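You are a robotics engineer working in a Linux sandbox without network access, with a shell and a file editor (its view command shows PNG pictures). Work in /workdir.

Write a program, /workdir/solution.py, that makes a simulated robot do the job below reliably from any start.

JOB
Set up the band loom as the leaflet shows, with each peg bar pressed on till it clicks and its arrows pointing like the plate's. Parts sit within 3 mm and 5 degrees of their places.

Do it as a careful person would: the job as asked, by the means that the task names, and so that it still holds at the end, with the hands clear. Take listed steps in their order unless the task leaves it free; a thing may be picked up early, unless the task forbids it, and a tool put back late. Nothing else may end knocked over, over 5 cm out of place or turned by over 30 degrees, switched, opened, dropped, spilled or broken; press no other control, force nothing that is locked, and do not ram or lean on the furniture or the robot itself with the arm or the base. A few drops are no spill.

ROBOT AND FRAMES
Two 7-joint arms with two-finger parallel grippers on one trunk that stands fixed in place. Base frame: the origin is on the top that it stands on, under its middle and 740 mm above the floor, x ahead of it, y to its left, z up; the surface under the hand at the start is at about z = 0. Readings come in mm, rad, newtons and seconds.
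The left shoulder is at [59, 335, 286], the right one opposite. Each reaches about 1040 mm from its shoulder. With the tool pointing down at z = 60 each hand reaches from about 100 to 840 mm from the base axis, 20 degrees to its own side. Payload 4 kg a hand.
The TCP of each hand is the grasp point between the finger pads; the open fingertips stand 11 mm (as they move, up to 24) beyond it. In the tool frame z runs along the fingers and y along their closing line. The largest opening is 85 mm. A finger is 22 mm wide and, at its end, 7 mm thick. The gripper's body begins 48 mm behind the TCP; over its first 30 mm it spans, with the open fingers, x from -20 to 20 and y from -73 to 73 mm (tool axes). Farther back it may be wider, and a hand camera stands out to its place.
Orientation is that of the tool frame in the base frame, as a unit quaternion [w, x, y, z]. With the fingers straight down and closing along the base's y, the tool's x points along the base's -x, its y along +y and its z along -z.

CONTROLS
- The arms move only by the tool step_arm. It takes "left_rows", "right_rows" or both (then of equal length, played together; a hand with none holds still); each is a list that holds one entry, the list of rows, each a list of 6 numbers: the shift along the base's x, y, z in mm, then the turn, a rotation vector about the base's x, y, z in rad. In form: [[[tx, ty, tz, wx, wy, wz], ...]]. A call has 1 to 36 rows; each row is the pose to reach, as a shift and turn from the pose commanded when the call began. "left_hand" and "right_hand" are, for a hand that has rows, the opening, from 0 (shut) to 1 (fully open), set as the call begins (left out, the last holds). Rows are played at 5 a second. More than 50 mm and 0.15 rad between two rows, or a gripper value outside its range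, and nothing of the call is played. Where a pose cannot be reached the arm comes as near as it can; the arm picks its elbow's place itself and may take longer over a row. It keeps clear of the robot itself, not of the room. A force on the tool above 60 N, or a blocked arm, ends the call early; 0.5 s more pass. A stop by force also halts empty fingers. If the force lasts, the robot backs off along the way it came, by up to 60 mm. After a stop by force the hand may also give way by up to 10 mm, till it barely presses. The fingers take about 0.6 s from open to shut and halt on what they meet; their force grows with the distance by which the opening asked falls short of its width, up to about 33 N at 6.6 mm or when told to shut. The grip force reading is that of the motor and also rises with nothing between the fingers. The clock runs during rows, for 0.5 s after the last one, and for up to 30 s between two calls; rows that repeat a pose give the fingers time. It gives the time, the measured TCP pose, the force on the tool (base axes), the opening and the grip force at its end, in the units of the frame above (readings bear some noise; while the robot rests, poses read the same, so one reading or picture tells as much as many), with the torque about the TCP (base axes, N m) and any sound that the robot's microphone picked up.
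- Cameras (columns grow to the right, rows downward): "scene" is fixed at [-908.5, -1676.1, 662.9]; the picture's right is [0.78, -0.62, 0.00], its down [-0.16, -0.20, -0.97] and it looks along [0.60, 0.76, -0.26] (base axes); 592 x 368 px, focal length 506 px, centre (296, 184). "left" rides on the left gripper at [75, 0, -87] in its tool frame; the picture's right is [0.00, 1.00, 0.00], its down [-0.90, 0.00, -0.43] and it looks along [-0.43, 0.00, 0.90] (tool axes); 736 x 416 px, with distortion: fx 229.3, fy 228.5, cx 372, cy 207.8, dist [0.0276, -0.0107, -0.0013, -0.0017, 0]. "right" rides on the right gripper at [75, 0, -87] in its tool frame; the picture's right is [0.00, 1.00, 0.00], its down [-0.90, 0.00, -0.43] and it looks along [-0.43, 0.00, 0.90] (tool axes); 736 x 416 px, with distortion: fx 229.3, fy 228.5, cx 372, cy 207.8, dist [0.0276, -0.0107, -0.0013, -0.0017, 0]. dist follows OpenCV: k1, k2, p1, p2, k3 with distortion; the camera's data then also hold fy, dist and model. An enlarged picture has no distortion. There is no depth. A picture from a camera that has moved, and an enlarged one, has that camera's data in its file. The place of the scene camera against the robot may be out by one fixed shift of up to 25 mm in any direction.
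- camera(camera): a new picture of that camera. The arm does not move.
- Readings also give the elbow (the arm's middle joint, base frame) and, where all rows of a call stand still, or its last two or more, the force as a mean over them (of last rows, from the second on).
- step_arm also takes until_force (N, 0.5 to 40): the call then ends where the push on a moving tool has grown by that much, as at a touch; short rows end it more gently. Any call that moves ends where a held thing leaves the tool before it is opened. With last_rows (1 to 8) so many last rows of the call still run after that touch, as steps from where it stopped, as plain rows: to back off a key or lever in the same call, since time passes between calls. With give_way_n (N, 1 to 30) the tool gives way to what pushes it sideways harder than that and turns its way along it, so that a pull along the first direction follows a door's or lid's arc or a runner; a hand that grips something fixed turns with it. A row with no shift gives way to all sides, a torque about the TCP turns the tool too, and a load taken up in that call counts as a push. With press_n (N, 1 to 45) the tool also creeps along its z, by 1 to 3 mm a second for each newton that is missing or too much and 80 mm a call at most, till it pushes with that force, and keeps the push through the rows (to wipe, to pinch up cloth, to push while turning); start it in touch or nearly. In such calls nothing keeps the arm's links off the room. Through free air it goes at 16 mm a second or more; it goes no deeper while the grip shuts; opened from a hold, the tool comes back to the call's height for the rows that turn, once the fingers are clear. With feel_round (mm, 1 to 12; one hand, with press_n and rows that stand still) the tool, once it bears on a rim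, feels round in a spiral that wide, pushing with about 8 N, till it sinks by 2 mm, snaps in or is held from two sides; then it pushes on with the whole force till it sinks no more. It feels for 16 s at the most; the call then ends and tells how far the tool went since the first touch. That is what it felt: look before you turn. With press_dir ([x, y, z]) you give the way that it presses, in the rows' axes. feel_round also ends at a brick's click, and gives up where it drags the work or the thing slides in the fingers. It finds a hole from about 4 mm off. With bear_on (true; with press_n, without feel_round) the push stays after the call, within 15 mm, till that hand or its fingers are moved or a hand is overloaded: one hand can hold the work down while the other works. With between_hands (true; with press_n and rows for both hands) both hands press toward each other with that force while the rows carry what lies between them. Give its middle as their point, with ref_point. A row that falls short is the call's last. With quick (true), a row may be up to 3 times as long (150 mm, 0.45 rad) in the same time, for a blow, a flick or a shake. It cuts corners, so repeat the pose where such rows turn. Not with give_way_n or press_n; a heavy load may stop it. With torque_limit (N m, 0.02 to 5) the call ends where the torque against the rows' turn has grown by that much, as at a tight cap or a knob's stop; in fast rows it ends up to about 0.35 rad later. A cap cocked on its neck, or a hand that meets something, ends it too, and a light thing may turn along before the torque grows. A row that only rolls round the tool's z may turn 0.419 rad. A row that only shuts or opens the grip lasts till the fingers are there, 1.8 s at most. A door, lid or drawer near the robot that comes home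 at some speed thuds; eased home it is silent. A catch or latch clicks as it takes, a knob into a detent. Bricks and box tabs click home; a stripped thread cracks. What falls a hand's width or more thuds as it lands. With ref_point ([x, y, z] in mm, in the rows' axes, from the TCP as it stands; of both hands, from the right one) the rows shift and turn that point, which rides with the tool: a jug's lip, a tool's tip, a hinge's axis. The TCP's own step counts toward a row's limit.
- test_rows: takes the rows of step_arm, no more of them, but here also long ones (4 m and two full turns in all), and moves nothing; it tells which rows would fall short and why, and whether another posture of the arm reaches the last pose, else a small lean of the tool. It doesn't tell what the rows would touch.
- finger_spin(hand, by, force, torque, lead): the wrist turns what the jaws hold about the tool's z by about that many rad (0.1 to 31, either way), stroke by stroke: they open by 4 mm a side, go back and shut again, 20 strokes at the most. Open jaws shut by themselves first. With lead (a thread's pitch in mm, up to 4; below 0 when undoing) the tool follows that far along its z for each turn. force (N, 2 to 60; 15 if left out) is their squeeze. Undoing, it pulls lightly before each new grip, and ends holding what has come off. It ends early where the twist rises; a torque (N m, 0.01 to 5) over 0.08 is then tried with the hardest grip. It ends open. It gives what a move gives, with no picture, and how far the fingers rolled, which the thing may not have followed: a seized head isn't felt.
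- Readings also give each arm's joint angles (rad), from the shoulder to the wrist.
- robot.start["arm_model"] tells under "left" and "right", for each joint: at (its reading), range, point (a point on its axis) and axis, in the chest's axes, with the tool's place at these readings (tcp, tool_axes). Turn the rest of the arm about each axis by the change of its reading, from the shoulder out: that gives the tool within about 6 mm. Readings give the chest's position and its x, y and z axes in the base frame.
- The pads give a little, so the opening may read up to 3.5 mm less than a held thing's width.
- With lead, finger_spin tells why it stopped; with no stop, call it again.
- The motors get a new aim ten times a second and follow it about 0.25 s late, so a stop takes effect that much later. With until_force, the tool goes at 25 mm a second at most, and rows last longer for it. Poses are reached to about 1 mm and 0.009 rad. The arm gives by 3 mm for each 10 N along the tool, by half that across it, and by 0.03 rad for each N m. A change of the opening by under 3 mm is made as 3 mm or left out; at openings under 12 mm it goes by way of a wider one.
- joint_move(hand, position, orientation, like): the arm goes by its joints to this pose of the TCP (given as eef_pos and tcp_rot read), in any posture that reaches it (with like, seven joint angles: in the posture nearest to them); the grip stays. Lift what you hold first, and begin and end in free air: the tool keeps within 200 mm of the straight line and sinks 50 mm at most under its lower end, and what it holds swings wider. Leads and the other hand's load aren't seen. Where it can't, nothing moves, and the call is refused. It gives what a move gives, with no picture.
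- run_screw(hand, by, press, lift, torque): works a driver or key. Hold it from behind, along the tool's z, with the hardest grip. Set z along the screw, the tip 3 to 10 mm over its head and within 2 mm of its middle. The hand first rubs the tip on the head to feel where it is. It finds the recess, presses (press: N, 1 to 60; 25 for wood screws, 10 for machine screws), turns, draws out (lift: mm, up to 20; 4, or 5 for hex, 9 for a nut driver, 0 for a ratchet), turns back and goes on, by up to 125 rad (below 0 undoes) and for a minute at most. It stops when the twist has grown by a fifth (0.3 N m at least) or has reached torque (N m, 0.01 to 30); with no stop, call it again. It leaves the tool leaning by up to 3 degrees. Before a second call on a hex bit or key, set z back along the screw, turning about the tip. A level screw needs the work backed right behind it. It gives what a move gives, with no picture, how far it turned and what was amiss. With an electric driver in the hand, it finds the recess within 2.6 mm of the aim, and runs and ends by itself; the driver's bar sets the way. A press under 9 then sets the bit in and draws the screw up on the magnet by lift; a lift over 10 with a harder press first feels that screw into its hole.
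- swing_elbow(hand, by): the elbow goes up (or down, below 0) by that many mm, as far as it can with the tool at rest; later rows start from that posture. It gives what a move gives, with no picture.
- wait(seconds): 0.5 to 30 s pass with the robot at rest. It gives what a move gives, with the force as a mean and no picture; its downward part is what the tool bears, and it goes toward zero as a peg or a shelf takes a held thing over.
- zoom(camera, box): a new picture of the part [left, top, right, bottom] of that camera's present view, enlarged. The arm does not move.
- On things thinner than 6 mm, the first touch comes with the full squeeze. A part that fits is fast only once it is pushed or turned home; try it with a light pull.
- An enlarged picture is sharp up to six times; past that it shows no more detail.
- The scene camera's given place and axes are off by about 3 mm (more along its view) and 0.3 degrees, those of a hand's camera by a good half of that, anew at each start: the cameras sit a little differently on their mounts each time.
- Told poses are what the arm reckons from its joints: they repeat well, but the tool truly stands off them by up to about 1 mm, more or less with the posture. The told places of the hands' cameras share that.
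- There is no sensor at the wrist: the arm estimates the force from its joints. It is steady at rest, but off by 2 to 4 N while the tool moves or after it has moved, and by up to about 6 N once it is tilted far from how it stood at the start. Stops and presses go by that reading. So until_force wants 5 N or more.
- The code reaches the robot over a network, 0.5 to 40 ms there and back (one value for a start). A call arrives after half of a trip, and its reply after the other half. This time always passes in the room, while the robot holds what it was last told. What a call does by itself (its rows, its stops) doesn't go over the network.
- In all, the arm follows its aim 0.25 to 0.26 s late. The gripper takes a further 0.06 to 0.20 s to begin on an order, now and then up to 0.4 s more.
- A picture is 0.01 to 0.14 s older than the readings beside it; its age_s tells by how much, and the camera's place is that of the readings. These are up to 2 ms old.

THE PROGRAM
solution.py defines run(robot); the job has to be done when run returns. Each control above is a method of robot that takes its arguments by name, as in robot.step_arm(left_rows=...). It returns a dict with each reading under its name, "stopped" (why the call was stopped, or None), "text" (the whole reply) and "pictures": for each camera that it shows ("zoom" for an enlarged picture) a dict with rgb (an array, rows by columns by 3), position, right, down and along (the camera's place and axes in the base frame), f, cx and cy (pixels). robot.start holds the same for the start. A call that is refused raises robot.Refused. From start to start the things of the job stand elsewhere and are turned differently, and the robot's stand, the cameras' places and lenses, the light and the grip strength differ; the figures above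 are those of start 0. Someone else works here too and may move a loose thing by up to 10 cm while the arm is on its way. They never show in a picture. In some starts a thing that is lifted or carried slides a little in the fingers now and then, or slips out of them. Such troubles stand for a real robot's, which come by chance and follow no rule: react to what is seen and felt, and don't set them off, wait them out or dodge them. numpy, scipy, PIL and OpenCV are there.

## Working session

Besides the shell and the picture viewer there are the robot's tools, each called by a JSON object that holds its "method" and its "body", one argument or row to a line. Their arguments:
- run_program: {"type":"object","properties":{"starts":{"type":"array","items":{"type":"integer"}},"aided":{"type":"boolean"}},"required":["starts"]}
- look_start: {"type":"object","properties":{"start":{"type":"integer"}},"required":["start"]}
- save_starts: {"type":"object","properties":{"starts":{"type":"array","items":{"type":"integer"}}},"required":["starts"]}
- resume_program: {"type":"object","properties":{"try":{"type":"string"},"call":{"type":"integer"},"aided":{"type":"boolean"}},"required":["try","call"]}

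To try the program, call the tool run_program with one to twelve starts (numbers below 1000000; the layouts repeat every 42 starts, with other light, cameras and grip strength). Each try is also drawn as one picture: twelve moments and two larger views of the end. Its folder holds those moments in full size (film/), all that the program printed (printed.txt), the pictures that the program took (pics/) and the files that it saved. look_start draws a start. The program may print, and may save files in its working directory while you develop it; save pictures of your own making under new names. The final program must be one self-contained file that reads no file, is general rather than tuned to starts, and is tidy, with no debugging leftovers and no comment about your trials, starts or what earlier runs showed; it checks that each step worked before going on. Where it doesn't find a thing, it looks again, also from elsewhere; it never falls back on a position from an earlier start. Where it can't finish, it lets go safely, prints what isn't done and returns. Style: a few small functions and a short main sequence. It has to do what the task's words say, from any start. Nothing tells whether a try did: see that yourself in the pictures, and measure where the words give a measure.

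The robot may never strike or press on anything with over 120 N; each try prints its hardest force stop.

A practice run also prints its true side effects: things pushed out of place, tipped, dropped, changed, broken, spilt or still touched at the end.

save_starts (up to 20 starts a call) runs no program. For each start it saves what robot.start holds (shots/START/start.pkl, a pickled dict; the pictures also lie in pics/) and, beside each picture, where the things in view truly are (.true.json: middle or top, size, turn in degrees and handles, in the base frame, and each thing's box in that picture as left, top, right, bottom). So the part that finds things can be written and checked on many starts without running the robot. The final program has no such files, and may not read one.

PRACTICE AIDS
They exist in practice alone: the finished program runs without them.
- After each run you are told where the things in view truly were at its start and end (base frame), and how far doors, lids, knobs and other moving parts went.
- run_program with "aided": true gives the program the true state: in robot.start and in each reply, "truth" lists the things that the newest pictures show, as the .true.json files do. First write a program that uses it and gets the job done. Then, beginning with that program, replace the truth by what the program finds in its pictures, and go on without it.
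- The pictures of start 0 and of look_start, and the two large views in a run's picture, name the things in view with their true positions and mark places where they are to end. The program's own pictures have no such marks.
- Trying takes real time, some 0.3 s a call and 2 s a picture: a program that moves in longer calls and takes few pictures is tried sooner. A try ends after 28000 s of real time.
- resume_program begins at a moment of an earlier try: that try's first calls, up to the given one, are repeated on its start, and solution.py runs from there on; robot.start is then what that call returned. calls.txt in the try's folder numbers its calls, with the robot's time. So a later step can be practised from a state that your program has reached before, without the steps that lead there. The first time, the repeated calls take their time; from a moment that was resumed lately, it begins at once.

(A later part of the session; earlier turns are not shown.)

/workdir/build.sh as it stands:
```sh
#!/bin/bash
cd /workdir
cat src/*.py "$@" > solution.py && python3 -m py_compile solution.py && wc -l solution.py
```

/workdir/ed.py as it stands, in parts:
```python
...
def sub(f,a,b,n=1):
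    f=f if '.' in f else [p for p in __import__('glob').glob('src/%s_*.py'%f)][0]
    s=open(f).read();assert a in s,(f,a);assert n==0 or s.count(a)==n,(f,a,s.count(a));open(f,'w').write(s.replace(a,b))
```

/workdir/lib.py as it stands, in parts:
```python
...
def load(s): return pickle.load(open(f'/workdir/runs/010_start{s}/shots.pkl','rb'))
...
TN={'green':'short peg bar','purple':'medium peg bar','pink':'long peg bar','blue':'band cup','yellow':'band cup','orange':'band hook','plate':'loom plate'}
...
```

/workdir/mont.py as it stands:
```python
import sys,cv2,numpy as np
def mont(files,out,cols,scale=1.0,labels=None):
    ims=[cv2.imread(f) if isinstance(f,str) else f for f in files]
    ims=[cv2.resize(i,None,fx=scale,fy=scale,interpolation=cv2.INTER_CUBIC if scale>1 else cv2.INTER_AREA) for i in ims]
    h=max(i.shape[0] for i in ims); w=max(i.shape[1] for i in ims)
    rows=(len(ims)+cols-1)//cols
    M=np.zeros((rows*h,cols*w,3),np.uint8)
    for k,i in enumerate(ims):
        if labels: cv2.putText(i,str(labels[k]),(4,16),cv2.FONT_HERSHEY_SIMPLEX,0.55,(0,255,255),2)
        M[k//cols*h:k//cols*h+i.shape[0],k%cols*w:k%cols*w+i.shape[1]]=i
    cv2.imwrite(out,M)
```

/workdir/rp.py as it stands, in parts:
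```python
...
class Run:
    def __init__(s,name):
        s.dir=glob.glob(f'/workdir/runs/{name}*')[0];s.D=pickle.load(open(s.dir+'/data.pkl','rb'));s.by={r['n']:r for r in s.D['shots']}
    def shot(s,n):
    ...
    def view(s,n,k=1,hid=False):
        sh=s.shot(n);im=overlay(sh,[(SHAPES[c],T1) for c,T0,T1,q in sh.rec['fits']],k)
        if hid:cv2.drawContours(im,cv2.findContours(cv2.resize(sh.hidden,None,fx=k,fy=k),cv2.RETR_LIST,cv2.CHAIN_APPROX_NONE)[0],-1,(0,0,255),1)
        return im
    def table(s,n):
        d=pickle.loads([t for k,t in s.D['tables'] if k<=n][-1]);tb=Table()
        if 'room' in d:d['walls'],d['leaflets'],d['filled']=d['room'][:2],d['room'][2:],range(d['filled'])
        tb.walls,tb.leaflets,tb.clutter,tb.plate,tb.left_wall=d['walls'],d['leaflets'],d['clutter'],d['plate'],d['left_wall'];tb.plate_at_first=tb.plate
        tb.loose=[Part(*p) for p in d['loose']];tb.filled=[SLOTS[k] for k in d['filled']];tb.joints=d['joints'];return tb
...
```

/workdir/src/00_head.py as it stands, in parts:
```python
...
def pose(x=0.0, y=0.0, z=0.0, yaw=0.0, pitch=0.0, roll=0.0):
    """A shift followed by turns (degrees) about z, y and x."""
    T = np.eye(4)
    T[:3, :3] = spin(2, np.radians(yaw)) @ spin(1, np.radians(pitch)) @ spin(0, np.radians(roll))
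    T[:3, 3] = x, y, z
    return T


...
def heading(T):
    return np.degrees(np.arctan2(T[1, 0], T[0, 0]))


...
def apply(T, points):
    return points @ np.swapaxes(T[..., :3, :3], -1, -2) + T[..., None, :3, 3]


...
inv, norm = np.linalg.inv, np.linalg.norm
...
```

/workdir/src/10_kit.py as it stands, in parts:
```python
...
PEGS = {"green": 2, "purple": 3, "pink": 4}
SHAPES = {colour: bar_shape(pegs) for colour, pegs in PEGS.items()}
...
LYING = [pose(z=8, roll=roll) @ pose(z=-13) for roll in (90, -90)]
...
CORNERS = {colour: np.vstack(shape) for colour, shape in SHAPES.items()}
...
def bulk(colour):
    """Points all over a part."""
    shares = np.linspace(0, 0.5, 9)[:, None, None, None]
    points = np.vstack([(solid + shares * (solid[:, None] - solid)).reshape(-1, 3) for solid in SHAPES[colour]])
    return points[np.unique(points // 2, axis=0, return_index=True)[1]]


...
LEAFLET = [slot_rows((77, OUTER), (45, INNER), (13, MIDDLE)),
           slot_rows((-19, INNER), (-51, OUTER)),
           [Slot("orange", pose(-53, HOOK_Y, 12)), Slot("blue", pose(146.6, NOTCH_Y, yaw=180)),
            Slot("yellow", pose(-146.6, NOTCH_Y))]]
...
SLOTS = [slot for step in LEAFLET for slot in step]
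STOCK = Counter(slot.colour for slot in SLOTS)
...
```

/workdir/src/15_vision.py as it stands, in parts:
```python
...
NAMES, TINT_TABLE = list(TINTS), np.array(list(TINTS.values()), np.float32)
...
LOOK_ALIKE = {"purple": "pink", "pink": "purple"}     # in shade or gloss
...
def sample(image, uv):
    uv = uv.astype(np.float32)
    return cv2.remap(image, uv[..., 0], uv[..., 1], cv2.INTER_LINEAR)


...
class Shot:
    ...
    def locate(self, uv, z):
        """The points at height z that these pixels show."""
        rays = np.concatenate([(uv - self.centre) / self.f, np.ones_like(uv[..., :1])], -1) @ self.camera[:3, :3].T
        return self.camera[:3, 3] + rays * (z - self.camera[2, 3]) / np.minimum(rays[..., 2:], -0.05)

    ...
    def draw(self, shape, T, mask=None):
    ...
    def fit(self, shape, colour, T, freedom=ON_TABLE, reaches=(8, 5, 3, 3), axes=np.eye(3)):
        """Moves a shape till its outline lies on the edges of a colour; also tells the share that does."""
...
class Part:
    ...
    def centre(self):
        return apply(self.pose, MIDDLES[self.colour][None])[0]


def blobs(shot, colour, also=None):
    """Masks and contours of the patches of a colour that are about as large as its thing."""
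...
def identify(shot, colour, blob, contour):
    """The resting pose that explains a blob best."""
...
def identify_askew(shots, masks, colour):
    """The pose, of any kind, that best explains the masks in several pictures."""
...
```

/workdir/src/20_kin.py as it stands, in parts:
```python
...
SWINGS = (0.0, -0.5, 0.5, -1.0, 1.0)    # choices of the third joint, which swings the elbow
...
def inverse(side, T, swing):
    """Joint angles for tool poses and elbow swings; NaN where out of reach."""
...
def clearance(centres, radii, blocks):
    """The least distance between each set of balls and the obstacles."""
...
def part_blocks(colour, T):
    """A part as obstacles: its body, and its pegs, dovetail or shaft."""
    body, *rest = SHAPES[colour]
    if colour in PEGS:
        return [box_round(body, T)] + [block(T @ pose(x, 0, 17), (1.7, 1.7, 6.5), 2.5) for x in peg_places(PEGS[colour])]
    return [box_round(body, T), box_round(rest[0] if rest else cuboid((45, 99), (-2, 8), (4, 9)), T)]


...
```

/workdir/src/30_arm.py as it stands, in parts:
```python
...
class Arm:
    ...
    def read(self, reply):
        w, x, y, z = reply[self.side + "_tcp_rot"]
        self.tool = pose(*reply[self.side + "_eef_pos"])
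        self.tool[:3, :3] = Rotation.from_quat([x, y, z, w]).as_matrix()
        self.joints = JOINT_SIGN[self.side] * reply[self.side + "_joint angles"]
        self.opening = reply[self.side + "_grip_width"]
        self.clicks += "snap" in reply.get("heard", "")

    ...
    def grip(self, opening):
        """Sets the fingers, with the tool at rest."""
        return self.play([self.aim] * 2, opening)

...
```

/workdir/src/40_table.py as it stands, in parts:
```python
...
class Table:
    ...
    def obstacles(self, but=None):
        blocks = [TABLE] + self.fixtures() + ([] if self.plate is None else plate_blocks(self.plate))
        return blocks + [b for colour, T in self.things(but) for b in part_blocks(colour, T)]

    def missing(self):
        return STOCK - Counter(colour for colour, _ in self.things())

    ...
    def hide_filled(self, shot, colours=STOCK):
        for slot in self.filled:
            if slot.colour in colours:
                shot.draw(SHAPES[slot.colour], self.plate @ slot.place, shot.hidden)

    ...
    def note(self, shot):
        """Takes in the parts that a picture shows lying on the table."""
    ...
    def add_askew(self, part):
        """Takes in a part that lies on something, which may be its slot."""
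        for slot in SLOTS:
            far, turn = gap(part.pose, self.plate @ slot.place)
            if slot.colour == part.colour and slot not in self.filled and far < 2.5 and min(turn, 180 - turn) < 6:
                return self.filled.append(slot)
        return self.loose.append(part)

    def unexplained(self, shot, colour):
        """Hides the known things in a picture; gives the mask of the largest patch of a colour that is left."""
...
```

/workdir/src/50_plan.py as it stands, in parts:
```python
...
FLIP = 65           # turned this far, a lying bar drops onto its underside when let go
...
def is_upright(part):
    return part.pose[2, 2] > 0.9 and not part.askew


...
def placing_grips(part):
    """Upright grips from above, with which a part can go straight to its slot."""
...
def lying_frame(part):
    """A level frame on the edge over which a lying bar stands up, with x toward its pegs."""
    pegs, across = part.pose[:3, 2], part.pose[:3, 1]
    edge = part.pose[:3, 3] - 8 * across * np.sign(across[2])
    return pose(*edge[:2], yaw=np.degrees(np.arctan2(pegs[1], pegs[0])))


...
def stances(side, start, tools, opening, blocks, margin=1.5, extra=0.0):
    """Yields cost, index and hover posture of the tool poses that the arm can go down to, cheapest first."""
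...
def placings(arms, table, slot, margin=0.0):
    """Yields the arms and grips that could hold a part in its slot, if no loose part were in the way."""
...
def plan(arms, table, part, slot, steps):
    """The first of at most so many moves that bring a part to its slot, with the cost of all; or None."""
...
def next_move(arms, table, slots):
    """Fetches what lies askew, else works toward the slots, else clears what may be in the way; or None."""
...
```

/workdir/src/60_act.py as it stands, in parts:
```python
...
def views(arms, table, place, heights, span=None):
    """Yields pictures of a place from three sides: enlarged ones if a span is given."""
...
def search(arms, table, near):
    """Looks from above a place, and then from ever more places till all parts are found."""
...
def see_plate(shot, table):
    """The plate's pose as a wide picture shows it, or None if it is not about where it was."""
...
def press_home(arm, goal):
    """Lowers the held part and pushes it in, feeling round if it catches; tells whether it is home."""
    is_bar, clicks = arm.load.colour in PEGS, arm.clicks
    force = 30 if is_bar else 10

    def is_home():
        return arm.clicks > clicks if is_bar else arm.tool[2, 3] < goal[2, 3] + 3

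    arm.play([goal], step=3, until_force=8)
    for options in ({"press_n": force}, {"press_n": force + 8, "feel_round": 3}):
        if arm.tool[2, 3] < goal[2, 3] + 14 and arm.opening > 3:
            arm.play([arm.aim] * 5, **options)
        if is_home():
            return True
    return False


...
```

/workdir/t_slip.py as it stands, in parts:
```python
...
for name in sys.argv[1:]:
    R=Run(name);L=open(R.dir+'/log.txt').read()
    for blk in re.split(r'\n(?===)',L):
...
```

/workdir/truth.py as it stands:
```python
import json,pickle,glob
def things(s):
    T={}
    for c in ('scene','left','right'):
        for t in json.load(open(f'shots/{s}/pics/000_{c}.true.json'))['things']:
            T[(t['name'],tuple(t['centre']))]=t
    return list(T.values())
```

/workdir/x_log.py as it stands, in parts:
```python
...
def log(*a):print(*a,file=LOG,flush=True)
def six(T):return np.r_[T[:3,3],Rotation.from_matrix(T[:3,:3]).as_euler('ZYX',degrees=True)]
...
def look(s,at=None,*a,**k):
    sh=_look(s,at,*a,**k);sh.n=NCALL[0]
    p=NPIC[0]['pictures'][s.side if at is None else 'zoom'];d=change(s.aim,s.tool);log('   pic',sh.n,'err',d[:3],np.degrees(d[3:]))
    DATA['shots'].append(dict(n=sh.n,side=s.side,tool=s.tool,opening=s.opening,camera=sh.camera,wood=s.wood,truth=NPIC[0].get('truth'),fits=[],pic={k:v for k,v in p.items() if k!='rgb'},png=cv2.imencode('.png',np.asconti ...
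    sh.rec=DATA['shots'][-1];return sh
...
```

View /workdir/v/a.png

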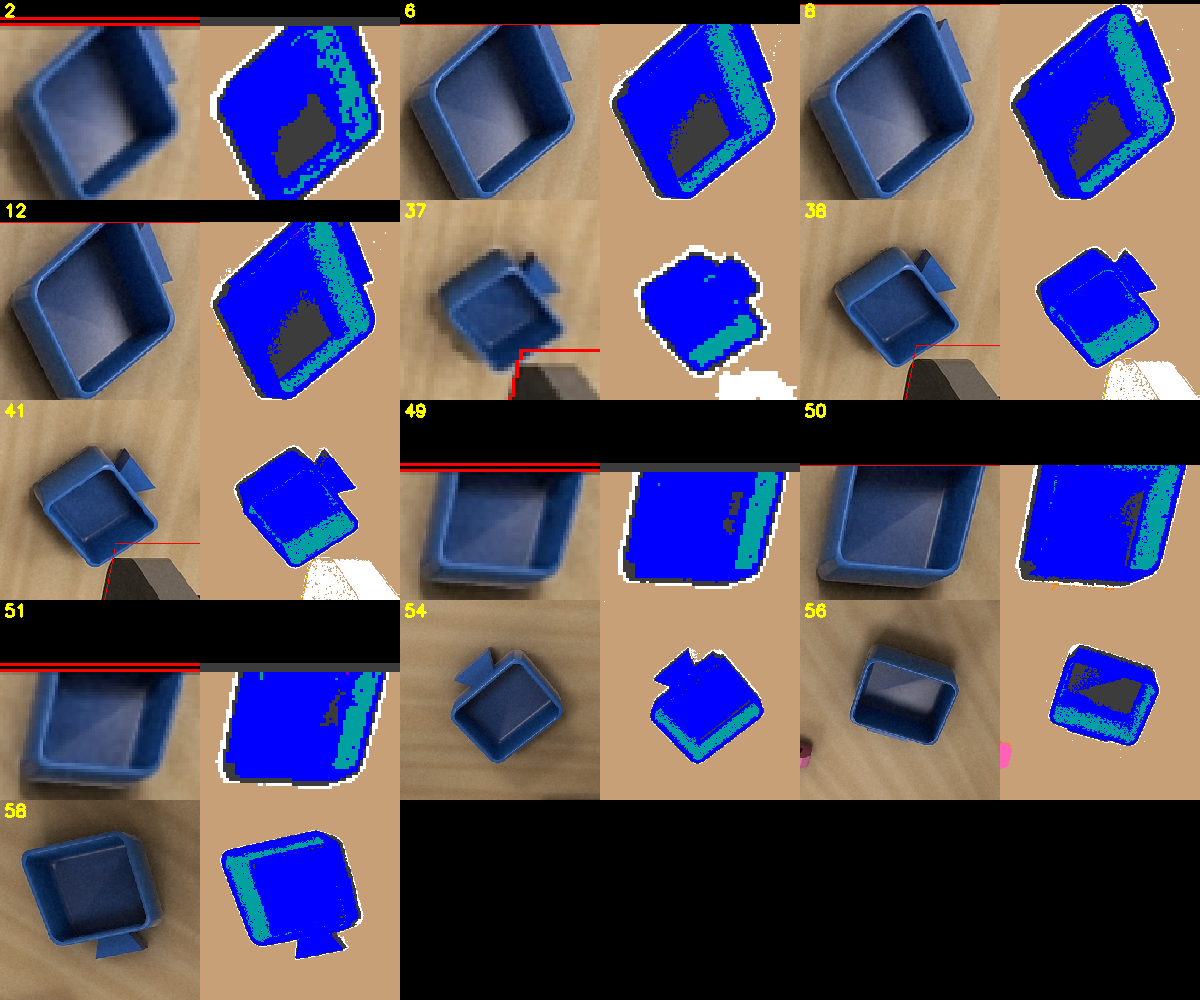

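```bash
cd /workdir && cat ed.py && cat sim.py | head -60 && cat lib.py | head -30
```

```text
import os;os.chdir('/workdir')
def sub(f,a,b,n=1):
    f=f if '.' in f else [p for p in __import__('glob').glob('src/%s_*.py'%f)][0]
    s=open(f).read();assert a in s,(f,a);assert n==0 or s.count(a)==n,(f,a,s.count(a));open(f,'w').write(s.replace(a,b))
from rp import *
from truth import things
import sys,traceback
COL={v:k for k,v in TN.items() if k not in('blue','yellow')}
def world(s):
    if s<6:
        R=Run('017_start%d'%s);tb=R.table(R.D['tables'][0][0]);return tb
    T=things(s);tb=Table();pl=[t for t in T if 'plate' in t['name']][0]
    tb.plate=tb.plate_at_first=pose(*pl['centre'][:2],yaw=pl['yaw']);cups=sorted([t for t in T if 'cup' in t['name']],key=lambda t:t['centre'][1])
    for t in T:
        P=pose(*t['centre'][:2],yaw=t['yaw'])
        if 'bar' in t['name']:tb.loose.append(Part(COL[t['name']],P@LYING[0] if t['tilt'] else P))
        if 'hook' in t['name']:tb.loose.append(Part('orange',P@pose(-27,-1)))
    for t,c in zip(cups,('blue','yellow')):tb.loose.append(Part(c,pose(*t['centre'][:2],yaw=t['yaw']+180)@pose(-5)))
    st=pickle.load(open(f'shots/{s}/start.pkl','rb'));shots=[]
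    for side in('left','right'):
        p=st['pictures'][side];sh=Shot(p,camera_pose(p),wood_tint(p['rgb'][::-1][100:]));sh.draw(hand_shape(85),sh.camera@inv(NOM),sh.hidden);shots.append(sh)
    back=find_wall(shots,0,tb.plate[0,3]+260);tb.left_wall=np.floor((tb.plate[1,3]+575)/50)*50-5
    if not 640<back<760:back=745
    tb.walls=[block(pose(0,tb.left_wall+500),(3000,500,2000)),block(pose(back+500),(500,3000,2000))]
    tb.leaflets=[b for b in find_leaflets(shots,back) if abs(block_corners(b)[:,1].mean()-tb.plate[1,3])<200][:1]
    tb.found=len(tb.leaflets)
    if not tb.leaflets:tb.leaflets=[block(pose(back-215,tb.plate[1,3],pitch=30)@pose(100,0,135),(100,226,185))]
    tb.clutter=[block(pose(350,tb.plate[1,3]-700),(220,250,55))]
    return tb
class Fake:
    Refused=KeyError
    def __init__(s):
        s.q={k:parked(k) for k in('left','right')};s.w={'left':85,'right':85};s.t=0;s.jm=0
        s.start=dict(s.reply(),pictures=pickle.load(open('shots/0/start.pkl','rb'))['pictures'])
    def reply(s):
        r={'stopped':None}
        for k,q in s.q.items():
            T=forward(k,q[None])[0][0];x,y,z,w=Rotation.from_matrix(T[:3,:3]).as_quat()
            r.update({k+'_eef_pos':T[:3,3],k+'_tcp_rot':[w,x,y,z],k+'_joint angles':JOINT_SIGN[k]*q,k+'_grip_width':s.w[k]})
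        return r
    def step_arm(s,**o):
        k='left' if 'left_rows' in o else 'right';T=forward(k,s.q[k][None])[0][0];rows=o[k+'_rows'][0]
        P=[shifted(twist(np.r_[0,0,0,r[3:]])@shifted(T,-T[:3,3]),T[:3,3]+r[:3]) for r in map(np.array,rows)]
        s.q[k]=predict(k,s.q[k],P+P[-1:])[-1];s.t+=len(rows)/5+.5
        if (np.abs(s.q[k])>(3.05,2.2,3.05,2.53,3.05,2.04,3.05)).any():print('LIMIT',s.q[k])
        if k+'_hand' in o:s.w[k]=max(85*o[k+'_hand'],s.width)
        return s.reply()
    def joint_move(s,hand,like,**o):
        q=JOINT_SIGN[hand]*np.array(like);s.t+=np.abs(q-s.q[hand]).max()/.35+.5;s.q[hand]=q;s.jm+=1;return s.reply()
Arm.look=lambda *a,**k:None
lies_as_expected=sits_in_hand=sits_in_slot=lambda *a:True
see_plate=lambda shot,table:table.plate
def press_home(arm,goal):arm.play([goal]);return True
def reassess(arms,table):table.doubt=None
_mm=make_move
def make_move(arms,table,move):
    arms[0].robot.width=move.grip.width
    OUT.append(('D' if move.slot else 'F' if is_upright(Part('pink',move.rest)) and not is_upright(move.part) else 'S'))
    try:_mm(arms,table,move)
    except Setback as e:OUT.append('[%s %s %s]'%(e,move.part.colour,move.part.centre[:2].round()));raise
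_sp=slide_plate
def slide_plate(arms,table,slots):
    arms[0].robot.width=16;r=_sp(arms,table,slots);OUT.append('<slide %s %s>'%(r,(six(table.plate)-six(table.plate_at_first))[[0,1,3]].round()));return r
import lib
import glob,pickle,time,os
os.environ["OMP_NUM_THREADS"]=os.environ["OPENBLAS_NUM_THREADS"]="1"
for f in sorted(glob.glob('/workdir/src/*.py')): exec(compile(open(f).read(),f,'exec'))
from mont import mont
np.set_printoptions(precision=2,suppress=True,linewidth=160)
def load(s): return pickle.load(open(f'/workdir/runs/010_start{s}/shots.pkl','rb'))
def overlay(shot,items=(),k=1,dbg=False,crop=None):
    im=cv2.resize(np.clip(shot.rgb,0,255).astype(np.uint8)[...,::-1],None,fx=k,fy=k,interpolation=cv2.INTER_CUBIC).copy()
    for shape,T in items:
        p,n=shot.outline(shape,T,3.0/k)
        for u in (shot.project(p)+.5)*k-.5: cv2.circle(im,tuple(np.round(u*16).astype(int).tolist()),8,(0,255,0),-1,cv2.LINE_AA,4)
    if crop is not None:
        c=((shot.project(crop[0][None])[0]+.5)*k).astype(int);h=crop[1]
        im=cv2.getRectSubPix(im,(2*h,2*h),(float(c[0]),float(c[1])))
    return im
def six(T): 
    return np.r_[T[:3,3],Rotation.from_matrix(T[:3,:3]).as_euler('ZYX',degrees=True)]
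from scipy.optimize import least_squares
def handeye(S,side,shape=None,show=False):
    """multi-view reference: returns mount (camera frame), plate pose, residuals"""
    P=[p for p in S if p['side']==side];w=wood_tint(P[0]['rgb']);V=[]
    for p in P:
        t=[t for t in p['truth'] if t['name']=='loom plate']
        if not t:continue
        sh=Shot(p,w,np.eye(4));T0=pose(*t[0]['centre'][:2],yaw=t[0]['yaw'])
        T,q=sh.fit(shape or SHAPES['plate'],'plate',T0,(20,20,20,.3,.3,.3),(8,5,3,3,3))
        if p['name']=='c':V.append((sh.camera,inv(sh.camera)@T,T0,q,sh.debug))
    if not V:return None
    def res(x):
        X=twist(x[:6]);Pl=pose(x[6],x[7],0,yaw=x[8])@np.eye(4)
```

```bash
cd /workdir && cat > /tmp/e.py <<'EOF'
from ed import sub
sub('15','''    def project(self, points):''','''    def without(self, things):
        """The same picture, with these (colour, pose) things hidden."""
        shot = copy.copy(self)
        shot.hidden = self.hidden.copy()
        for colour, T in things:
            shot.draw(SHAPES[colour], T, shot.hidden)
        return shot

    def project(self, points):''')
sub('15','''LOOK_ALIKE = {"purple": "pink", "pink": "purple"}     # in shade or gloss''','''LOOK_ALIKE = {"purple": "pink", "pink": "purple", "blue": "teal"}     # in shade or gloss''')
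sub('40','''        return ([(part.colour, part.pose) for part in self.loose if part is not but]
                + [(slot.colour, self.plate @ slot.place) for slot in self.filled if slot is not but])
''','''        return [(part.colour, part.pose) for part in self.loose if part is not but] + self.seated(but=but)

    def seated(self, colours=STOCK, but=None):
        return [(slot.colour, self.plate @ slot.place) for slot in self.filled if slot.colour in colours and slot is not but]
''')
sub('40','''    def hide_filled(self, shot, colours=STOCK):
        for slot in self.filled:
            if slot.colour in colours:
                shot.draw(SHAPES[slot.colour], self.plate @ slot.place, shot.hidden)
''','''    def is_vacant(self, slot, but):
        """Whether no loose part but the given one lies in a slot's place."""
        blocks = [b for part in self.loose if part is not but for b in part_blocks(part.colour, part.pose)]
        return not blocks or clearance(apply(self.plate @ slot.place, bulk(slot.colour))[None], 0, blocks)[0] > 3
''')
sub('40','''        self.hide_filled(shot)
        seen = []
''','''        shot, seen = shot.without(self.seated()), []
''')
sub('40','''        return (own & (index == areas.argmax())).astype(np.uint8) if areas.max() > 100 else None''','''        patch = binary_fill_holes(own & (index == areas.argmax())) & (shot.hidden == 0)
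        return patch.astype(np.uint8) if areas.max() > 100 else None''')
sub('40','''        own = shot.labels == NAMES.index(colour)
        shot.draw([block''','''        own = np.isin(shot.labels, [NAMES.index(name) for name in (colour, "teal" if colour == "blue" else colour)])
        shot.draw([block''')
sub('00','from scipy.spatial','from scipy.ndimage import binary_fill_holes\nfrom scipy.spatial')
sub('50','''            if part.colour == slot.colour and not part.askew and (move := plan(arms, table, part, slot, steps)):
                yield move''','''            fits = part.colour == slot.colour and not part.askew and table.is_vacant(slot, part)
            if fits and (move := plan(arms, table, part, slot, steps)):
                yield move''')
sub('60','''    shot = arm.look()
    table.hide_filled(shot)
''','''    shot = arm.look().without(table.seated())
''')
sub('60','''    mask = table.unexplained(shot, colour)
    if mask is not None:
        shots = views(arms, table, shot.locate(np.argwhere(mask).mean(0)[::-1], 20), (90, 150), 75)
        pairs = [(shot, mask) for shot in shots if (mask := table.unexplained(shot, colour)) is not None]
        if len(pairs) > 1 and (part := identify_askew(*zip(*pairs), colour)).score > 0.55:
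            table.add_askew(part)
''','''    mask, lacking, pairs = table.unexplained(shot, colour), table.missing()[colour], []
    if mask is None:
        return
    for shot in views(arms, table, shot.locate(np.argwhere(mask).mean(0)[::-1], 20), (90, 150), 75):
        table.note(shot)
        if table.missing()[colour] < lacking:
            return
        if (mask := table.unexplained(shot, colour)) is not None:
            pairs.append((shot, mask))
    if len(pairs) > 1 and (part := identify_askew(*zip(*pairs), colour)).score > 0.55:
        table.add_askew(part)
''')
sub('60','''    table.hide_filled(shot)
    T, agreed = shot.fit(SHAPES["plate"]''','''    T, agreed = shot.without(table.seated()).fit(SHAPES["plate"]''')
sub('60','see_plate(copy.deepcopy(shot), table)','see_plate(shot, table)')
sub('60','''    shot = arm.look(Part(colour, expected).centre, 55, hide_load=False)
    table.hide_filled(shot, [colour])
''','''    shot = arm.look(Part(colour, expected).centre, 55, hide_load=False).without(table.seated([colour]))
''')
sub('60','''    expected = table.plate @ slot.place
    for other in table.filled:
        if other is not slot and other.colour == slot.colour:
            shot.draw(SHAPES[slot.colour], table.plate @ other.place, shot.hidden)
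''','''    expected, shot = table.plate @ slot.place, shot.without(table.seated([slot.colour], but=slot))
''')
EOF
python3 /tmp/e.py && grep -n hide_filled src/*.py *.py | grep -v solution; cat > /tmp/t.py <<'EOF'
import sys;sys.path.insert(0,'/workdir')
from rp import *
R=Run('021_start39')
n=[k for k,t in R.D['tables'] if len(pickle.loads(t)['filled'])==15][0];tb=R.table(n)
class A(Arm):
    def __init__(s,side,q):s.side=side;s.joints=q
arms=[A(s,q) for s,q in zip(('left','right'),tb.joints)]
print([(p.colour,six(p.pose)[[0,1,3]].round()) for p in tb.loose])
h=[p for p in tb.loose if p.colour=='orange'][0];slot=LEAFLET[2][0]
print([tb.is_vacant(s,None) for s in LEAFLET[2]],[(a.side,six(g.tool)[3]) for a,g in placings(arms,tb,slot)])
for g in placing_grips(h):
    for nm,T in(('pick',h.pose@g.tool),('seat',tb.plate@slot.place@g.tool)):
        print(nm,six(T).round(),len(list(stances('left',arms[0].joints,T[None],g.opening,tb.obstacles(h)))),inverse('left',T,np.array(SWINGS))[[0,3,4]].round(2).tolist())
for st in (1,2,3):
    m=plan(arms,tb,h,slot,st);print(st,m and (m.arm.side,six(m.rest),m.cost))
m=next_move(arms,tb,LEAFLET[2]);print(m.part.colour,m.slot)
EOF
python3 /tmp/t.py
```

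```text
[('yellow', array([390., 692., -91.])), ('orange', array([361., 516.,  12.])), ('blue', array([ 206.,  201., -140.]))]
[np.True_, np.True_, np.False_] []
pick [ 361.  516.   27.   12.   -0. -180.] 1 [[0.55, 0.61, 0.0, 2.17, -0.0, 0.36, 0.35], [1.22, 0.87, -1.0, 2.17, 1.13, 0.79, -0.75], [-0.11, 0.87, 1.0, 2.17, -1.13, 0.79, 1.45]]
seat [ 290.  402.   39.  -90.    0. -180.] 0 [[0.3, 0.48, 0.0, 2.51, 0.0, 0.15, 1.88], [1.01, 0.7, -1.0, 2.51, 1.27, 0.61, 0.5], [-0.4, 0.7, 1.0, 2.51, -1.27, 0.61, -3.02]]
pick [ 361.  516.   27. -168.    0.  180.] 1 [[0.55, 0.61, 0.0, 2.17, -0.0, 0.36, -2.79], [1.22, 0.87, -1.0, 2.17, 1.13, 0.79, 2.39], [-0.11, 0.87, 1.0, 2.17, -1.13, 0.79, -1.69]]
seat [290. 402.  39.  90.   0. 180.] 0 [[0.3, 0.48, 0.0, 2.51, -0.0, 0.15, -1.26], [1.01, 0.7, -1.0, 2.51, 1.27, 0.61, -2.64], [-0.4, 0.7, 1.0, 2.51, -1.27, 0.61, 0.13]]
1 None
2 None
3 None
blue Slot(colour='blue', place=array([[ -1. ,  -0. ,   0. , 146.6],
       [  0. ,  -1. ,   0. ,  13. ],
       [  0. ,   0. ,   1. ,   0. ],
       [  0. ,   0. ,   0. ,   1. ]]))
```

```bash
cd /workdir && tail -22 sim.py; nproc; free -g | head -2
```

```text
    arms[0].robot.width=16;r=_sp(arms,table,slots);OUT.append('<slide %s %s>'%(r,(six(table.plate)-six(table.plate_at_first))[[0,1,3]].round()));return r
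import lib
lib.__dict__.update({k:globals()[k] for k in "lies_as_expected sits_in_hand sits_in_slot see_plate press_home reassess make_move slide_plate".split()})
def simulate(s):
    global OUT
    OUT=[];t0=time.process_time();tb=world(s);rob=Fake();rob.width=0;arms=[Arm(rob,'left'),Arm(rob,'right')]
    have=Counter(p.colour for p in tb.loose);steps=[]
    for step in LEAFLET:
        steps.append([])
        for sl in step:
            if have[sl.colour]:have[sl.colour]-=1;steps[-1].append(sl)
    import io,contextlib
    try:
        with contextlib.redirect_stdout(io.StringIO()) as f:ok=[fill(arms,tb,st) for st in steps]
    except Exception:return '%d %s'%(s,traceback.format_exc()[-400:])
    o=''.join(OUT).replace('FD','.')
    return '%d %s w%d l%s t%d jm%d cpu%d %s %s %s'%(s,'ok' if all(ok) else 'FAIL',tb.left_wall,getattr(tb,'found',''),rob.t,rob.jm,time.process_time()-t0,o[:300],[(p.colour,six(p.pose)[[0,1,3]].round().tolist()) for p in tb.loose] or '','LIMIT'*f.getvalue().count('LIMIT'))
if __name__=='__main__':
    from multiprocessing import Pool
    L=[int(a) for a in sys.argv[1:]] or range(42)
    with Pool(min(len(L),os.cpu_count())) as P:
        for r in P.imap(simulate,L):print(r,flush=True)
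2
               total        used        free      shared  buff/cache   available
Mem:               3           0           3           0           0           3
```

```bash
cd /workdir && cat > t_end.py <<'EOF'
from rp import *
import sys,re
MID={'orange':(27,0.5,7),'blue':(5,0,13),'yellow':(5,0,13)}
for d in sorted(sum([glob.glob('runs/%s*'%a) for a in sys.argv[1:]],[])):
    R=Run(d[5:]+'/../'+d[5:]) if 0 else Run.__new__(Run);R.D=pickle.load(open(d+'/data.pkl','rb'));L=open(d+'/log.txt').read()
    got={};P=None
    for r in R.D['shots']:
        for t in r['truth'] or ():
            if t['name']=='loom plate':P=pose(*t['centre'][:2],yaw=t['yaw'])
        if P is None or not any(t['name']=='loom plate' for t in r['truth']):continue
        for k,s in enumerate(SLOTS):
            T=P@s.place;m=apply(T,np.array([MID.get(s.colour,(0,0,13))],float))[0]
            for t in r['truth']:
                if t['name']==TN[s.colour] and norm(np.array(t['centre'])-m)<9:
                    dy=(t['yaw']-heading(T)+(180 if s.colour in('blue','yellow') else 0)+180)%360-180
                    got[k]=(norm((np.array(t['centre'])-m)[:2]),t['centre'][2]-m[2],abs(dy),t.get('tilt',0))
    bad=[(k,SLOTS[k].colour,np.round(got.get(k,np.nan),1)) for k in range(18) if k not in got or got[k][0]>2.5 or abs(got[k][1])>1.6 or got[k][2]>3 or got[k][3]>3]
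    mv=re.findall(r'\n== (\w)(\w)',L);o=''.join('D' if b=='E' else a for a,b in mv).replace('FD','.')
    sb=Counter(re.sub(r'stopped in row \d+ \(\w+ hand\): ','',a)[4:26] for a in re.findall(r'!! SETBACK ([^\[]*)',L))
    print(d[5:],'OK' if not bad else ('BAD',bad[:3]) if P is not None else '-',o,dict(sb) or '','askew',L.count('\nidentify_askew'),'feel',L.count('feel_round'),'jm',L.count(' joint '),'slide'*L.count('\nslide_plate'),'EXC'*('Traceback' in L),L.split()[-1])
EOF
python3 t_end.py 021 019; ./build.sh x_log.py; (nohup python3 sim.py > sim.out 2>&1 &)
```

```text
019_start12 ('BAD', [(12, 'green', np.float64(nan))]) .......F.......DSDDDDD {'held thing left the to': 1, 'part is not where it w': 1, 'part does not go in ': 1} askew 0 feel 3 jm 21   cpu35
019_start17 ('BAD', [(12, 'green', np.float64(nan))]) ....F.D.F.D...D..DS.S..S.SDDD {'ped (right hand): the ': 1, 'part has slid in the f': 2, 'held thing left the to': 3} askew 0 feel 1 jm 21 slide  cpu51
019_start2 ('BAD', [(13, 'pink', np.float64(nan)), (14, 'green', np.float64(nan))]) ..D...F.D...S.S.S..DF.SF.DDD {'part is not where it w': 2, 'part has slid in the f': 1} askew 0 feel 0 jm 25   cpu43
019_start36 ('BAD', [(2, 'green', np.float64(nan)), (13, 'pink', np.float64(nan)), (15, 'orange', array([2.6, 0. , 1. , 0. ]))]) ...D.....SS..S.SF.S.S.S.DDDD {'grip missed ': 1, 'part is not where it w': 1, 'part is not seen in it': 1} askew 1 feel 2 jm 8   cpu50
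019_start37 ('BAD', [(7, 'green', np.float64(nan))]) ........S.SDS.S.S..SF.S.DDD {'held thing left the to': 1, 'part is not where it w': 1} askew 0 feel 1 jm 2   cpu46
019_start39 ('BAD', [(2, 'green', np.float64(nan)), (8, 'pink', np.float64(nan)), (9, 'purple', np.float64(nan))]) ..D...S..S. {'part is not where it w': 1} askew 0 feel 0 jm 3   cpu45
021_start10 ('BAD', [(1, 'pink', np.float64(nan)), (2, 'green', np.float64(nan)), (14, 'green', np.float64(nan))]) ...DSD...SD...SS...S.SD..S.SDDDDD {'cted ': 6, 'force on the tool chan': 1} askew 6 feel 1 jm 5   cpu73
021_start14 ('BAD', [(14, 'green', np.float64(nan)), (15, 'orange', array([2.6, 0. , 0. , 0. ])), (17, 'yellow', array([  0.6,   0. ,   0. , 180. ]))]) S.D.SDSD.D..SD...S...SS.S..SF.DS.S.S.DDSDD {'held thing left the to': 3, 'cted ': 6, 'part is not where it w': 1, 'ound no way there ': 1} askew 8 feel 0 jm 31   cpu95
021_start16 ('BAD', [(0, 'green', np.float64(nan)), (13, 'pink', np.float64(nan)), (14, 'green', np.float64(nan))]) ...SD...SD...S.D..S.S...S.SDSDDDSD {'cted ': 6} askew 6 feel 0 jm 8   cpu67
021_start39 ('BAD', [(2, 'green', np.float64(nan)), (13, 'pink', np.float64(nan))]) S...S....S....SD.D.S.SDSFS.D.S.SSS.DDDDSDDDDSDDDDSDDDDSSDDDDSDDSSSSSD {'held thing left the to': 3, 'cted ': 10, 'part is not where it w': 2, 'force on the tool pass': 1, 'part does not go in ': 9, 'plate is not where it ': 5, 'grip missed ': 1} askew 16 feel 10 jm 12 slideslide  cpu136
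1800 solution.py
```

```bash
cd /workdir && cat > /tmp/t.py <<'EOF'
import sys;sys.path.insert(0,'/workdir')
from rp import *
ims=[];ns=[]
for name in('021_start10','021_start14'):
    R=Run(name);sel=[n for n,r in R.by.items() if any(c=='yellow' for c,*_ in r['fits']) and any(t['name']=='band cup' and t.get('tilt',0)>170 for t in r['truth'])]
    print(name,sel,[round(q,2) for n in sel for c,_,_,q in R.by[n]['fits'] if c=='yellow'])
    for n in (sel[0],sel[1],sel[-1]):ims.append(R.view(n));ns.append(n)
mont(ims,'v/a.png',3,0.65,ns)
EOF
python3 /tmp/t.py
```

```text
021_start10 [824, 827, 835] [0.89, 0.91, np.float64(0.74)]
021_start14 [1017, 1019, 1027] [0.91, 0.91, np.float64(0.68)]
```

View /workdir/v/a.png

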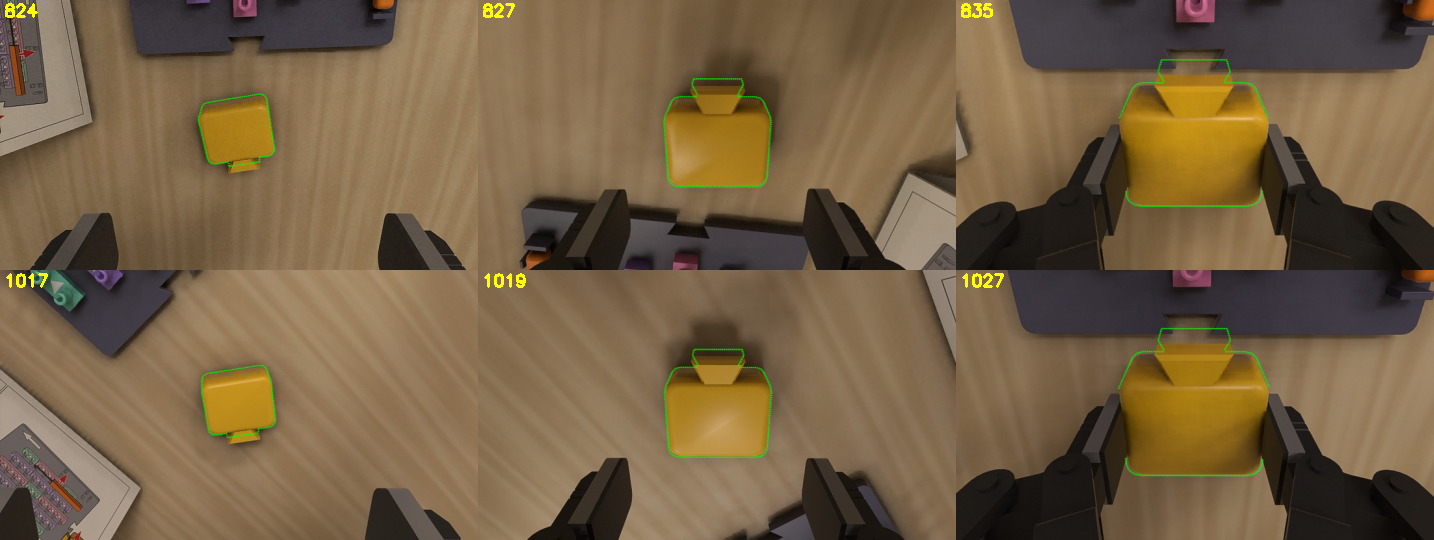

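```bash
cd /workdir && cat > t_slip2.py <<'EOF'
from rp import *
import re,sys
tot=Counter()
for d in sorted(sum([glob.glob('runs/%s*'%a) for a in sys.argv[1:]],[])):
    L=open(d+'/log.txt').read();D=None
    for blk in re.split(r'\n(?===)',L):
        m=re.match(r'== (\w+) (\w+)',blk)
        if not m:continue
        tot[m[2]]+=1
        s=re.search(r'#(\d+) t\S+ step_ (\w) n(\d+) (?:\{[^}]*\})? ?\[([^\]]*)\][^\n]*row (\d+)[^\n]*left the tool',blk)
        if s:
            D=D or pickle.load(open(d+'/data.pkl','rb'));n=int(s[1]);p=np.array(s[4].split(),float)
            T=[t for r in [r for r in D['shots'] if r['n']>n][:3] for t in r['truth'] or() if t['name']==TN[m[2]]]
            t=min(T,key=lambda t:norm(t['centre'][:2]-p[:2]),default=None)
            print(d[5:8],d[14:],m[1],m[2],'row%s/%s'%(s[5],s[3]),'z%.0f'%p[2],t and ('d%.0f z%.0f tilt%s'%(norm(t['centre'][:2]-p[:2]),t['centre'][2],t.get('tilt'))),end=' | ')
print(tot)
EOF
python3 t_slip2.py 018 019 020 021; cat sim.out | cut -c1-110
```

```text
018 11 FLIP purple row6/6 z83 d8 z8 tilt90 | 018 11 SEAT purple row11/29 z89 d37 z13 tilt0 | 018 17 SEAT purple row6/6 z90 d1 z13 tilt0 | 018 7 SHIFT pink row10/10 z89 d14 z8 tilt90 | 018 7 SHIFT green row6/6 z88 d369 z22 tilt0 | 018 7 SEAT blue row4/6 z91 d84 z13 tilt0 | 019 12 FLIP green row6/6 z86 d32 z13 tilt0 | 019 17 SEAT purple row4/8 z92 d73 z8 tilt90 | 019 17 FLIP purple row6/26 z84 d36 z8 tilt90 | 019 17 SEAT pink row6/9 z109 d32 z13 tilt0 | 019 37 SHIFT pink row5/5 z81 d20 z8 tilt90 | 020 10 SHIFT purple row6/6 z102 d36 z22 tilt0 | 020 14 FLIP green row3/3 z54 d18 z13 tilt0 | 020 14 FLIP green row6/6 z82 d16 z8 tilt90 | 020 14 SEAT green row4/5 z93 d33 z22 tilt0 | 020 16 SHIFT purple row6/6 z90 d44 z22 tilt63 | 021 14 SHIFT pink row2/2 z90 d47 z8 tilt90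 | 021 14 SEAT green row5/5 z94 d53 z22 tilt0 | 021 14 SEAT green row4/4 z96 d89 z22 tilt0 | 021 39 SHIFT blue row6/6 z80 d6 z13 tilt0 | 021 39 SEAT purple row6/6 z88 d3 z13 tilt0 | 021 39 SEAT yellow row5/5 z90 d75 z13 tilt0 | Counter({'purple': 301, 'green': 254, 'pink': 184, 'yellow': 46, 'orange': 29, 'blue': 16})
0 ok w545 l t661 jm4 cpu18 ..........S.S....DSDD  
1 ok w695 l t652 jm7 cpu21 ..........S.S.S..S.DDD  
2 ok w645 l t707 jm15 cpu17 .........S.S.S...S.DDD  
3 ok w450 l t629 jm10 cpu15 ..........S.S....DSDD  
4 ok w595 l t619 jm15 cpu22 ...........S.S..S.DDD  
5 ok w545 l t696 jm6 cpu26 .........S.S.S.S.S.S.DDD  
6 ok w545 l1 t558 jm1 cpu15 .......S.S....SDDSD  
7 ok w795 l1 t563 jm3 cpu14 ..S.....S.S....SDDD  
8 ok w645 l1 t549 jm11 cpu12 ..........S.S.SDDD  
9 ok w595 l1 t544 jm10 cpu15 ......S..S...S.DDD  
10 ok w495 l1 t506 jm2 cpu11 ...........S.DDD  
```

```bash
cd /workdir && cat > /tmp/t.py <<'EOF'
import sys;sys.path.insert(0,'/workdir')
from rp import *
import re
ims=[];ns=[]
for name in('021_start10','021_start14','021_start16','021_start39','019_start2','019_start36'):
    R=Run(name);L=open(R.dir+'/log.txt').read()
    blk=[b for b in re.split(r'\n(?===)',L) if b.startswith('== SEAT orange')][-1]
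    n=int(re.findall(r'   pic (\d+)',blk)[0]);sh=R.shot(n);T=[T1 for c,_,T1,q in sh.rec['fits'] if c=='orange'][0]
    g=np.stack(np.meshgrid(np.arange(30,110,.2),np.arange(15,-15,-.2),6.5),-1)[:,:,0]
    im=sample(sh.rgb,sh.project(apply(T,g))).astype(np.uint8)[...,::-1].copy();im[75,::10]=255,0,0;im[:6,::50]=0
    ims.append(im);ns.append(n)
    if name=='021_start10':first=cv2.resize(R.view(n),(400,226))[38:188]
mont(ims,'v/a.png',3,1,ns)
EOF
python3 /tmp/t.py
```

```text
(no output)
```

View /workdir/v/a.png

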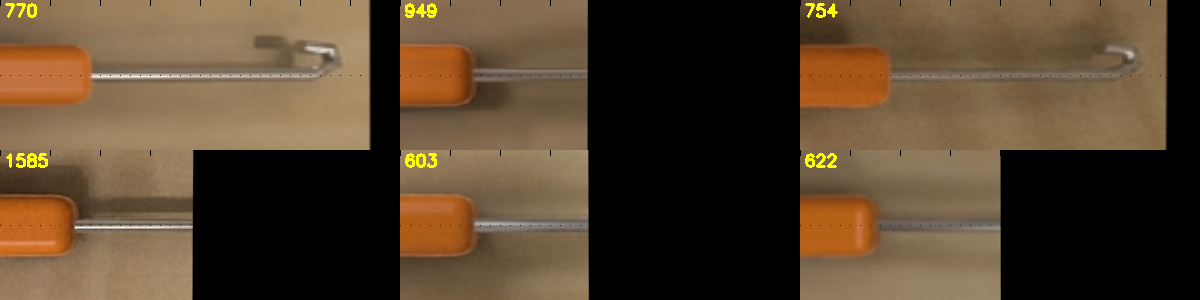

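```bash
cd /workdir && cat > /tmp/e.py <<'EOF'
from ed import sub
sub('10','''LYING = [pose(z=8, roll=roll) @ pose(z=-13) for roll in (90, -90)]
RESTS = {colour: [pose()] + LYING if colour in PEGS else [pose()] for colour in SHAPES}    # ways to lie still
''','''LYING = [pose(z=8, roll=roll) @ pose(z=-13) for roll in (90, -90)]
TOPPLED = [T @ pose(z=-12.6) for T in (pose(z=26.9, roll=90), pose(z=26.9, roll=-90), pose(z=21.9, pitch=-90),
                                       pose(z=12.6, roll=180))]
RESTS = {colour: [pose()] + (LYING if colour in PEGS else TOPPLED if colour in CUPS else []) for colour in SHAPES}
''')
sub('10','''PEGS = {"green": 2, "purple": 3, "pink": 4}
''','''PEGS, CUPS = {"green": 2, "purple": 3, "pink": 4}, ("blue", "yellow")
''')
sub('15','''[T for cost, T in found[:6] if cost''','''[T for cost, T in found[:2 + len(RESTS[colour]) * 3 // 2] if cost''')
sub('50','''FLIP = 65           # turned this far, a lying bar drops onto its underside when let go
''','')
sub('50','''def pinch(''','''def is_overturned(part):
    return part.pose[2, 2] < -0.9


def flip_angle(part):
    """Turned this far and let go, a part drops onto its next side."""
    return 80 if is_overturned(part) else 65


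def pinch(''')
sub('50','''    """A level frame on the edge over which a lying bar stands up, with x toward its pegs."""
    pegs, across = part.pose[:3, 2], part.pose[:3, 1]
    edge = part.pose[:3, 3] - 8 * across * np.sign(across[2])
    return pose(*edge[:2], yaw=np.degrees(np.arctan2(pegs[1], pegs[0])))
''','''    """A level frame on the edge over which a part tips toward upright, with x toward the side that rises."""
    x, y = part.pose[:2, 0 if is_overturned(part) else 2]
    frame = pose(*part.centre[:2], yaw=np.degrees(np.arctan2(y, x)))
    return frame @ pose(apply(inv(frame) @ part.pose, CORNERS[part.colour])[:, 0].min())
''')
sub('50','''    """Grips on the ends of a lying bar, as deep as the table allows before and after the flip."""
    grips = []
''','''    """Grips on the ends of that edge, as deep as the table allows before and after the flip."""
    frame, grips = lying_frame(part), []
    width = np.ptp(apply(inv(frame) @ part.pose, CORNERS[part.colour])[:, 1])
''')
sub('50','[tilt, FLIP - tilt]','[tilt, flip_angle(part) - tilt]')
sub('50','''        for grip in pinch(part, lying_frame(part), 20 * PEGS[part.colour] - 1, tilt, 12,
                          back * np.sin(a) + aside * np.cos(a), back * np.cos(a) - aside * np.sin(a)):
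            grip.cost = abs(tilt - 28) / 25
            grips.append(grip)
''','''        x, z = back * np.sin(a) + aside * np.cos(a), back * np.cos(a) - aside * np.sin(a)
        grips += [replace(grip, cost=abs(tilt - 28) / 25) for grip in pinch(part, frame, width, tilt, 12, x, z)]
''')
sub('50','((FLIP, 1), (90, 0))','((flip_angle(part), 1), (90, 0))')
sub('50','''    flip, found = steps == 2 and not is_upright(part), []''','''    flip, found = steps == 2 + is_overturned(part) and not is_upright(part), []''')
sub('50','(move := plan(arms, table, part, slot, steps))','(move := plan(arms, table, part, slot, steps + is_overturned(part)))')
EOF
python3 /tmp/e.py; cat > t_cup.py <<'EOF'
from rp import *
import sys
res=[];t0=time.process_time()
for d in sorted(sum([glob.glob('runs/%s*'%a) for a in sys.argv[1:]],[])):
    R=Run.__new__(Run);R.D=pickle.load(open(d+'/data.pkl','rb'));R.by={r['n']:r for r in R.D['shots']}
    for n,r in R.by.items():
        cs={c for c,T0,T1,q in r['fits'] if c in CUPS and np.array_equal(T0,T1)}
        if not cs:continue
        sh=R.shot(n);border=cv2.dilate(sh.hidden,np.ones((5,5)))
        for c in cs:
            F=[identify(sh,c,*b) for also in {None,LOOK_ALIKE.get(c)} for b in blobs(sh,c,also) if not (b[0]&border).any()]
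            p=max(F,key=lambda p:p.score,default=None)
            if p is None or p.score<.72:print(d[5:],n,c,'LOST',p and p.score);continue
            t=min([t for t in r['truth'] if t['name']==TN[c]],key=lambda t:norm(t['centre']-p.centre),default=None)
            if t is None:continue
            tilt=np.degrees(np.arccos(np.clip(p.pose[2,2],-1,1)));e=norm(t['centre']-p.centre)
            res.append((p.grain,e,p.score))
            if abs(tilt-t.get('tilt',0))>10 or e>4 or tilt>10:print(d[5:],n,c,'g%.2f'%p.grain,'tilt',round(tilt),t.get('tilt'),'err%.1f'%e,'s%.2f'%p.score)
print(len(res),np.percentile(res,(5,50,95),axis=0),time.process_time()-t0)
EOF
python3 t_cup.py 019 020 021; cut -c1-100 sim.out | grep -v ' ok '; wc -l sim.out
```

```text
019_start36 321 blue g0.61 tilt 0 0 err10.3 s0.85
020_start10 14 blue g0.52 tilt 0 0 err10.7 s0.88
020_start10 15 blue g0.60 tilt 0 0 err10.5 s0.87
020_start13 842 yellow g0.52 tilt 180 180 err4.2 s0.93
020_start13 844 yellow g0.35 tilt 180 180 err1.5 s0.86
020_start14 35 blue g0.56 tilt 180 0 err2.0 s0.93
021_start10 13 blue g0.52 tilt 0 0 err10.7 s0.88
021_start10 14 blue g0.60 tilt 0 0 err10.4 s0.87
021_start10 824 yellow g0.51 tilt 180 180 err2.9 s0.91
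021_start10 827 yellow g0.35 tilt 180 180 err0.9 s0.95
021_start14 38 blue g0.56 tilt 180 0 err2.3 s0.92
021_start14 1017 yellow g0.52 tilt 180 180 err1.4 s0.96
021_start14 1019 yellow g0.35 tilt 180 180 err1.2 s0.94
118 [[0.34 0.45 0.88]
 [0.49 1.07 0.95]
 [0.61 3.11 0.97]] 11.067728149999999
33 sim.out
```

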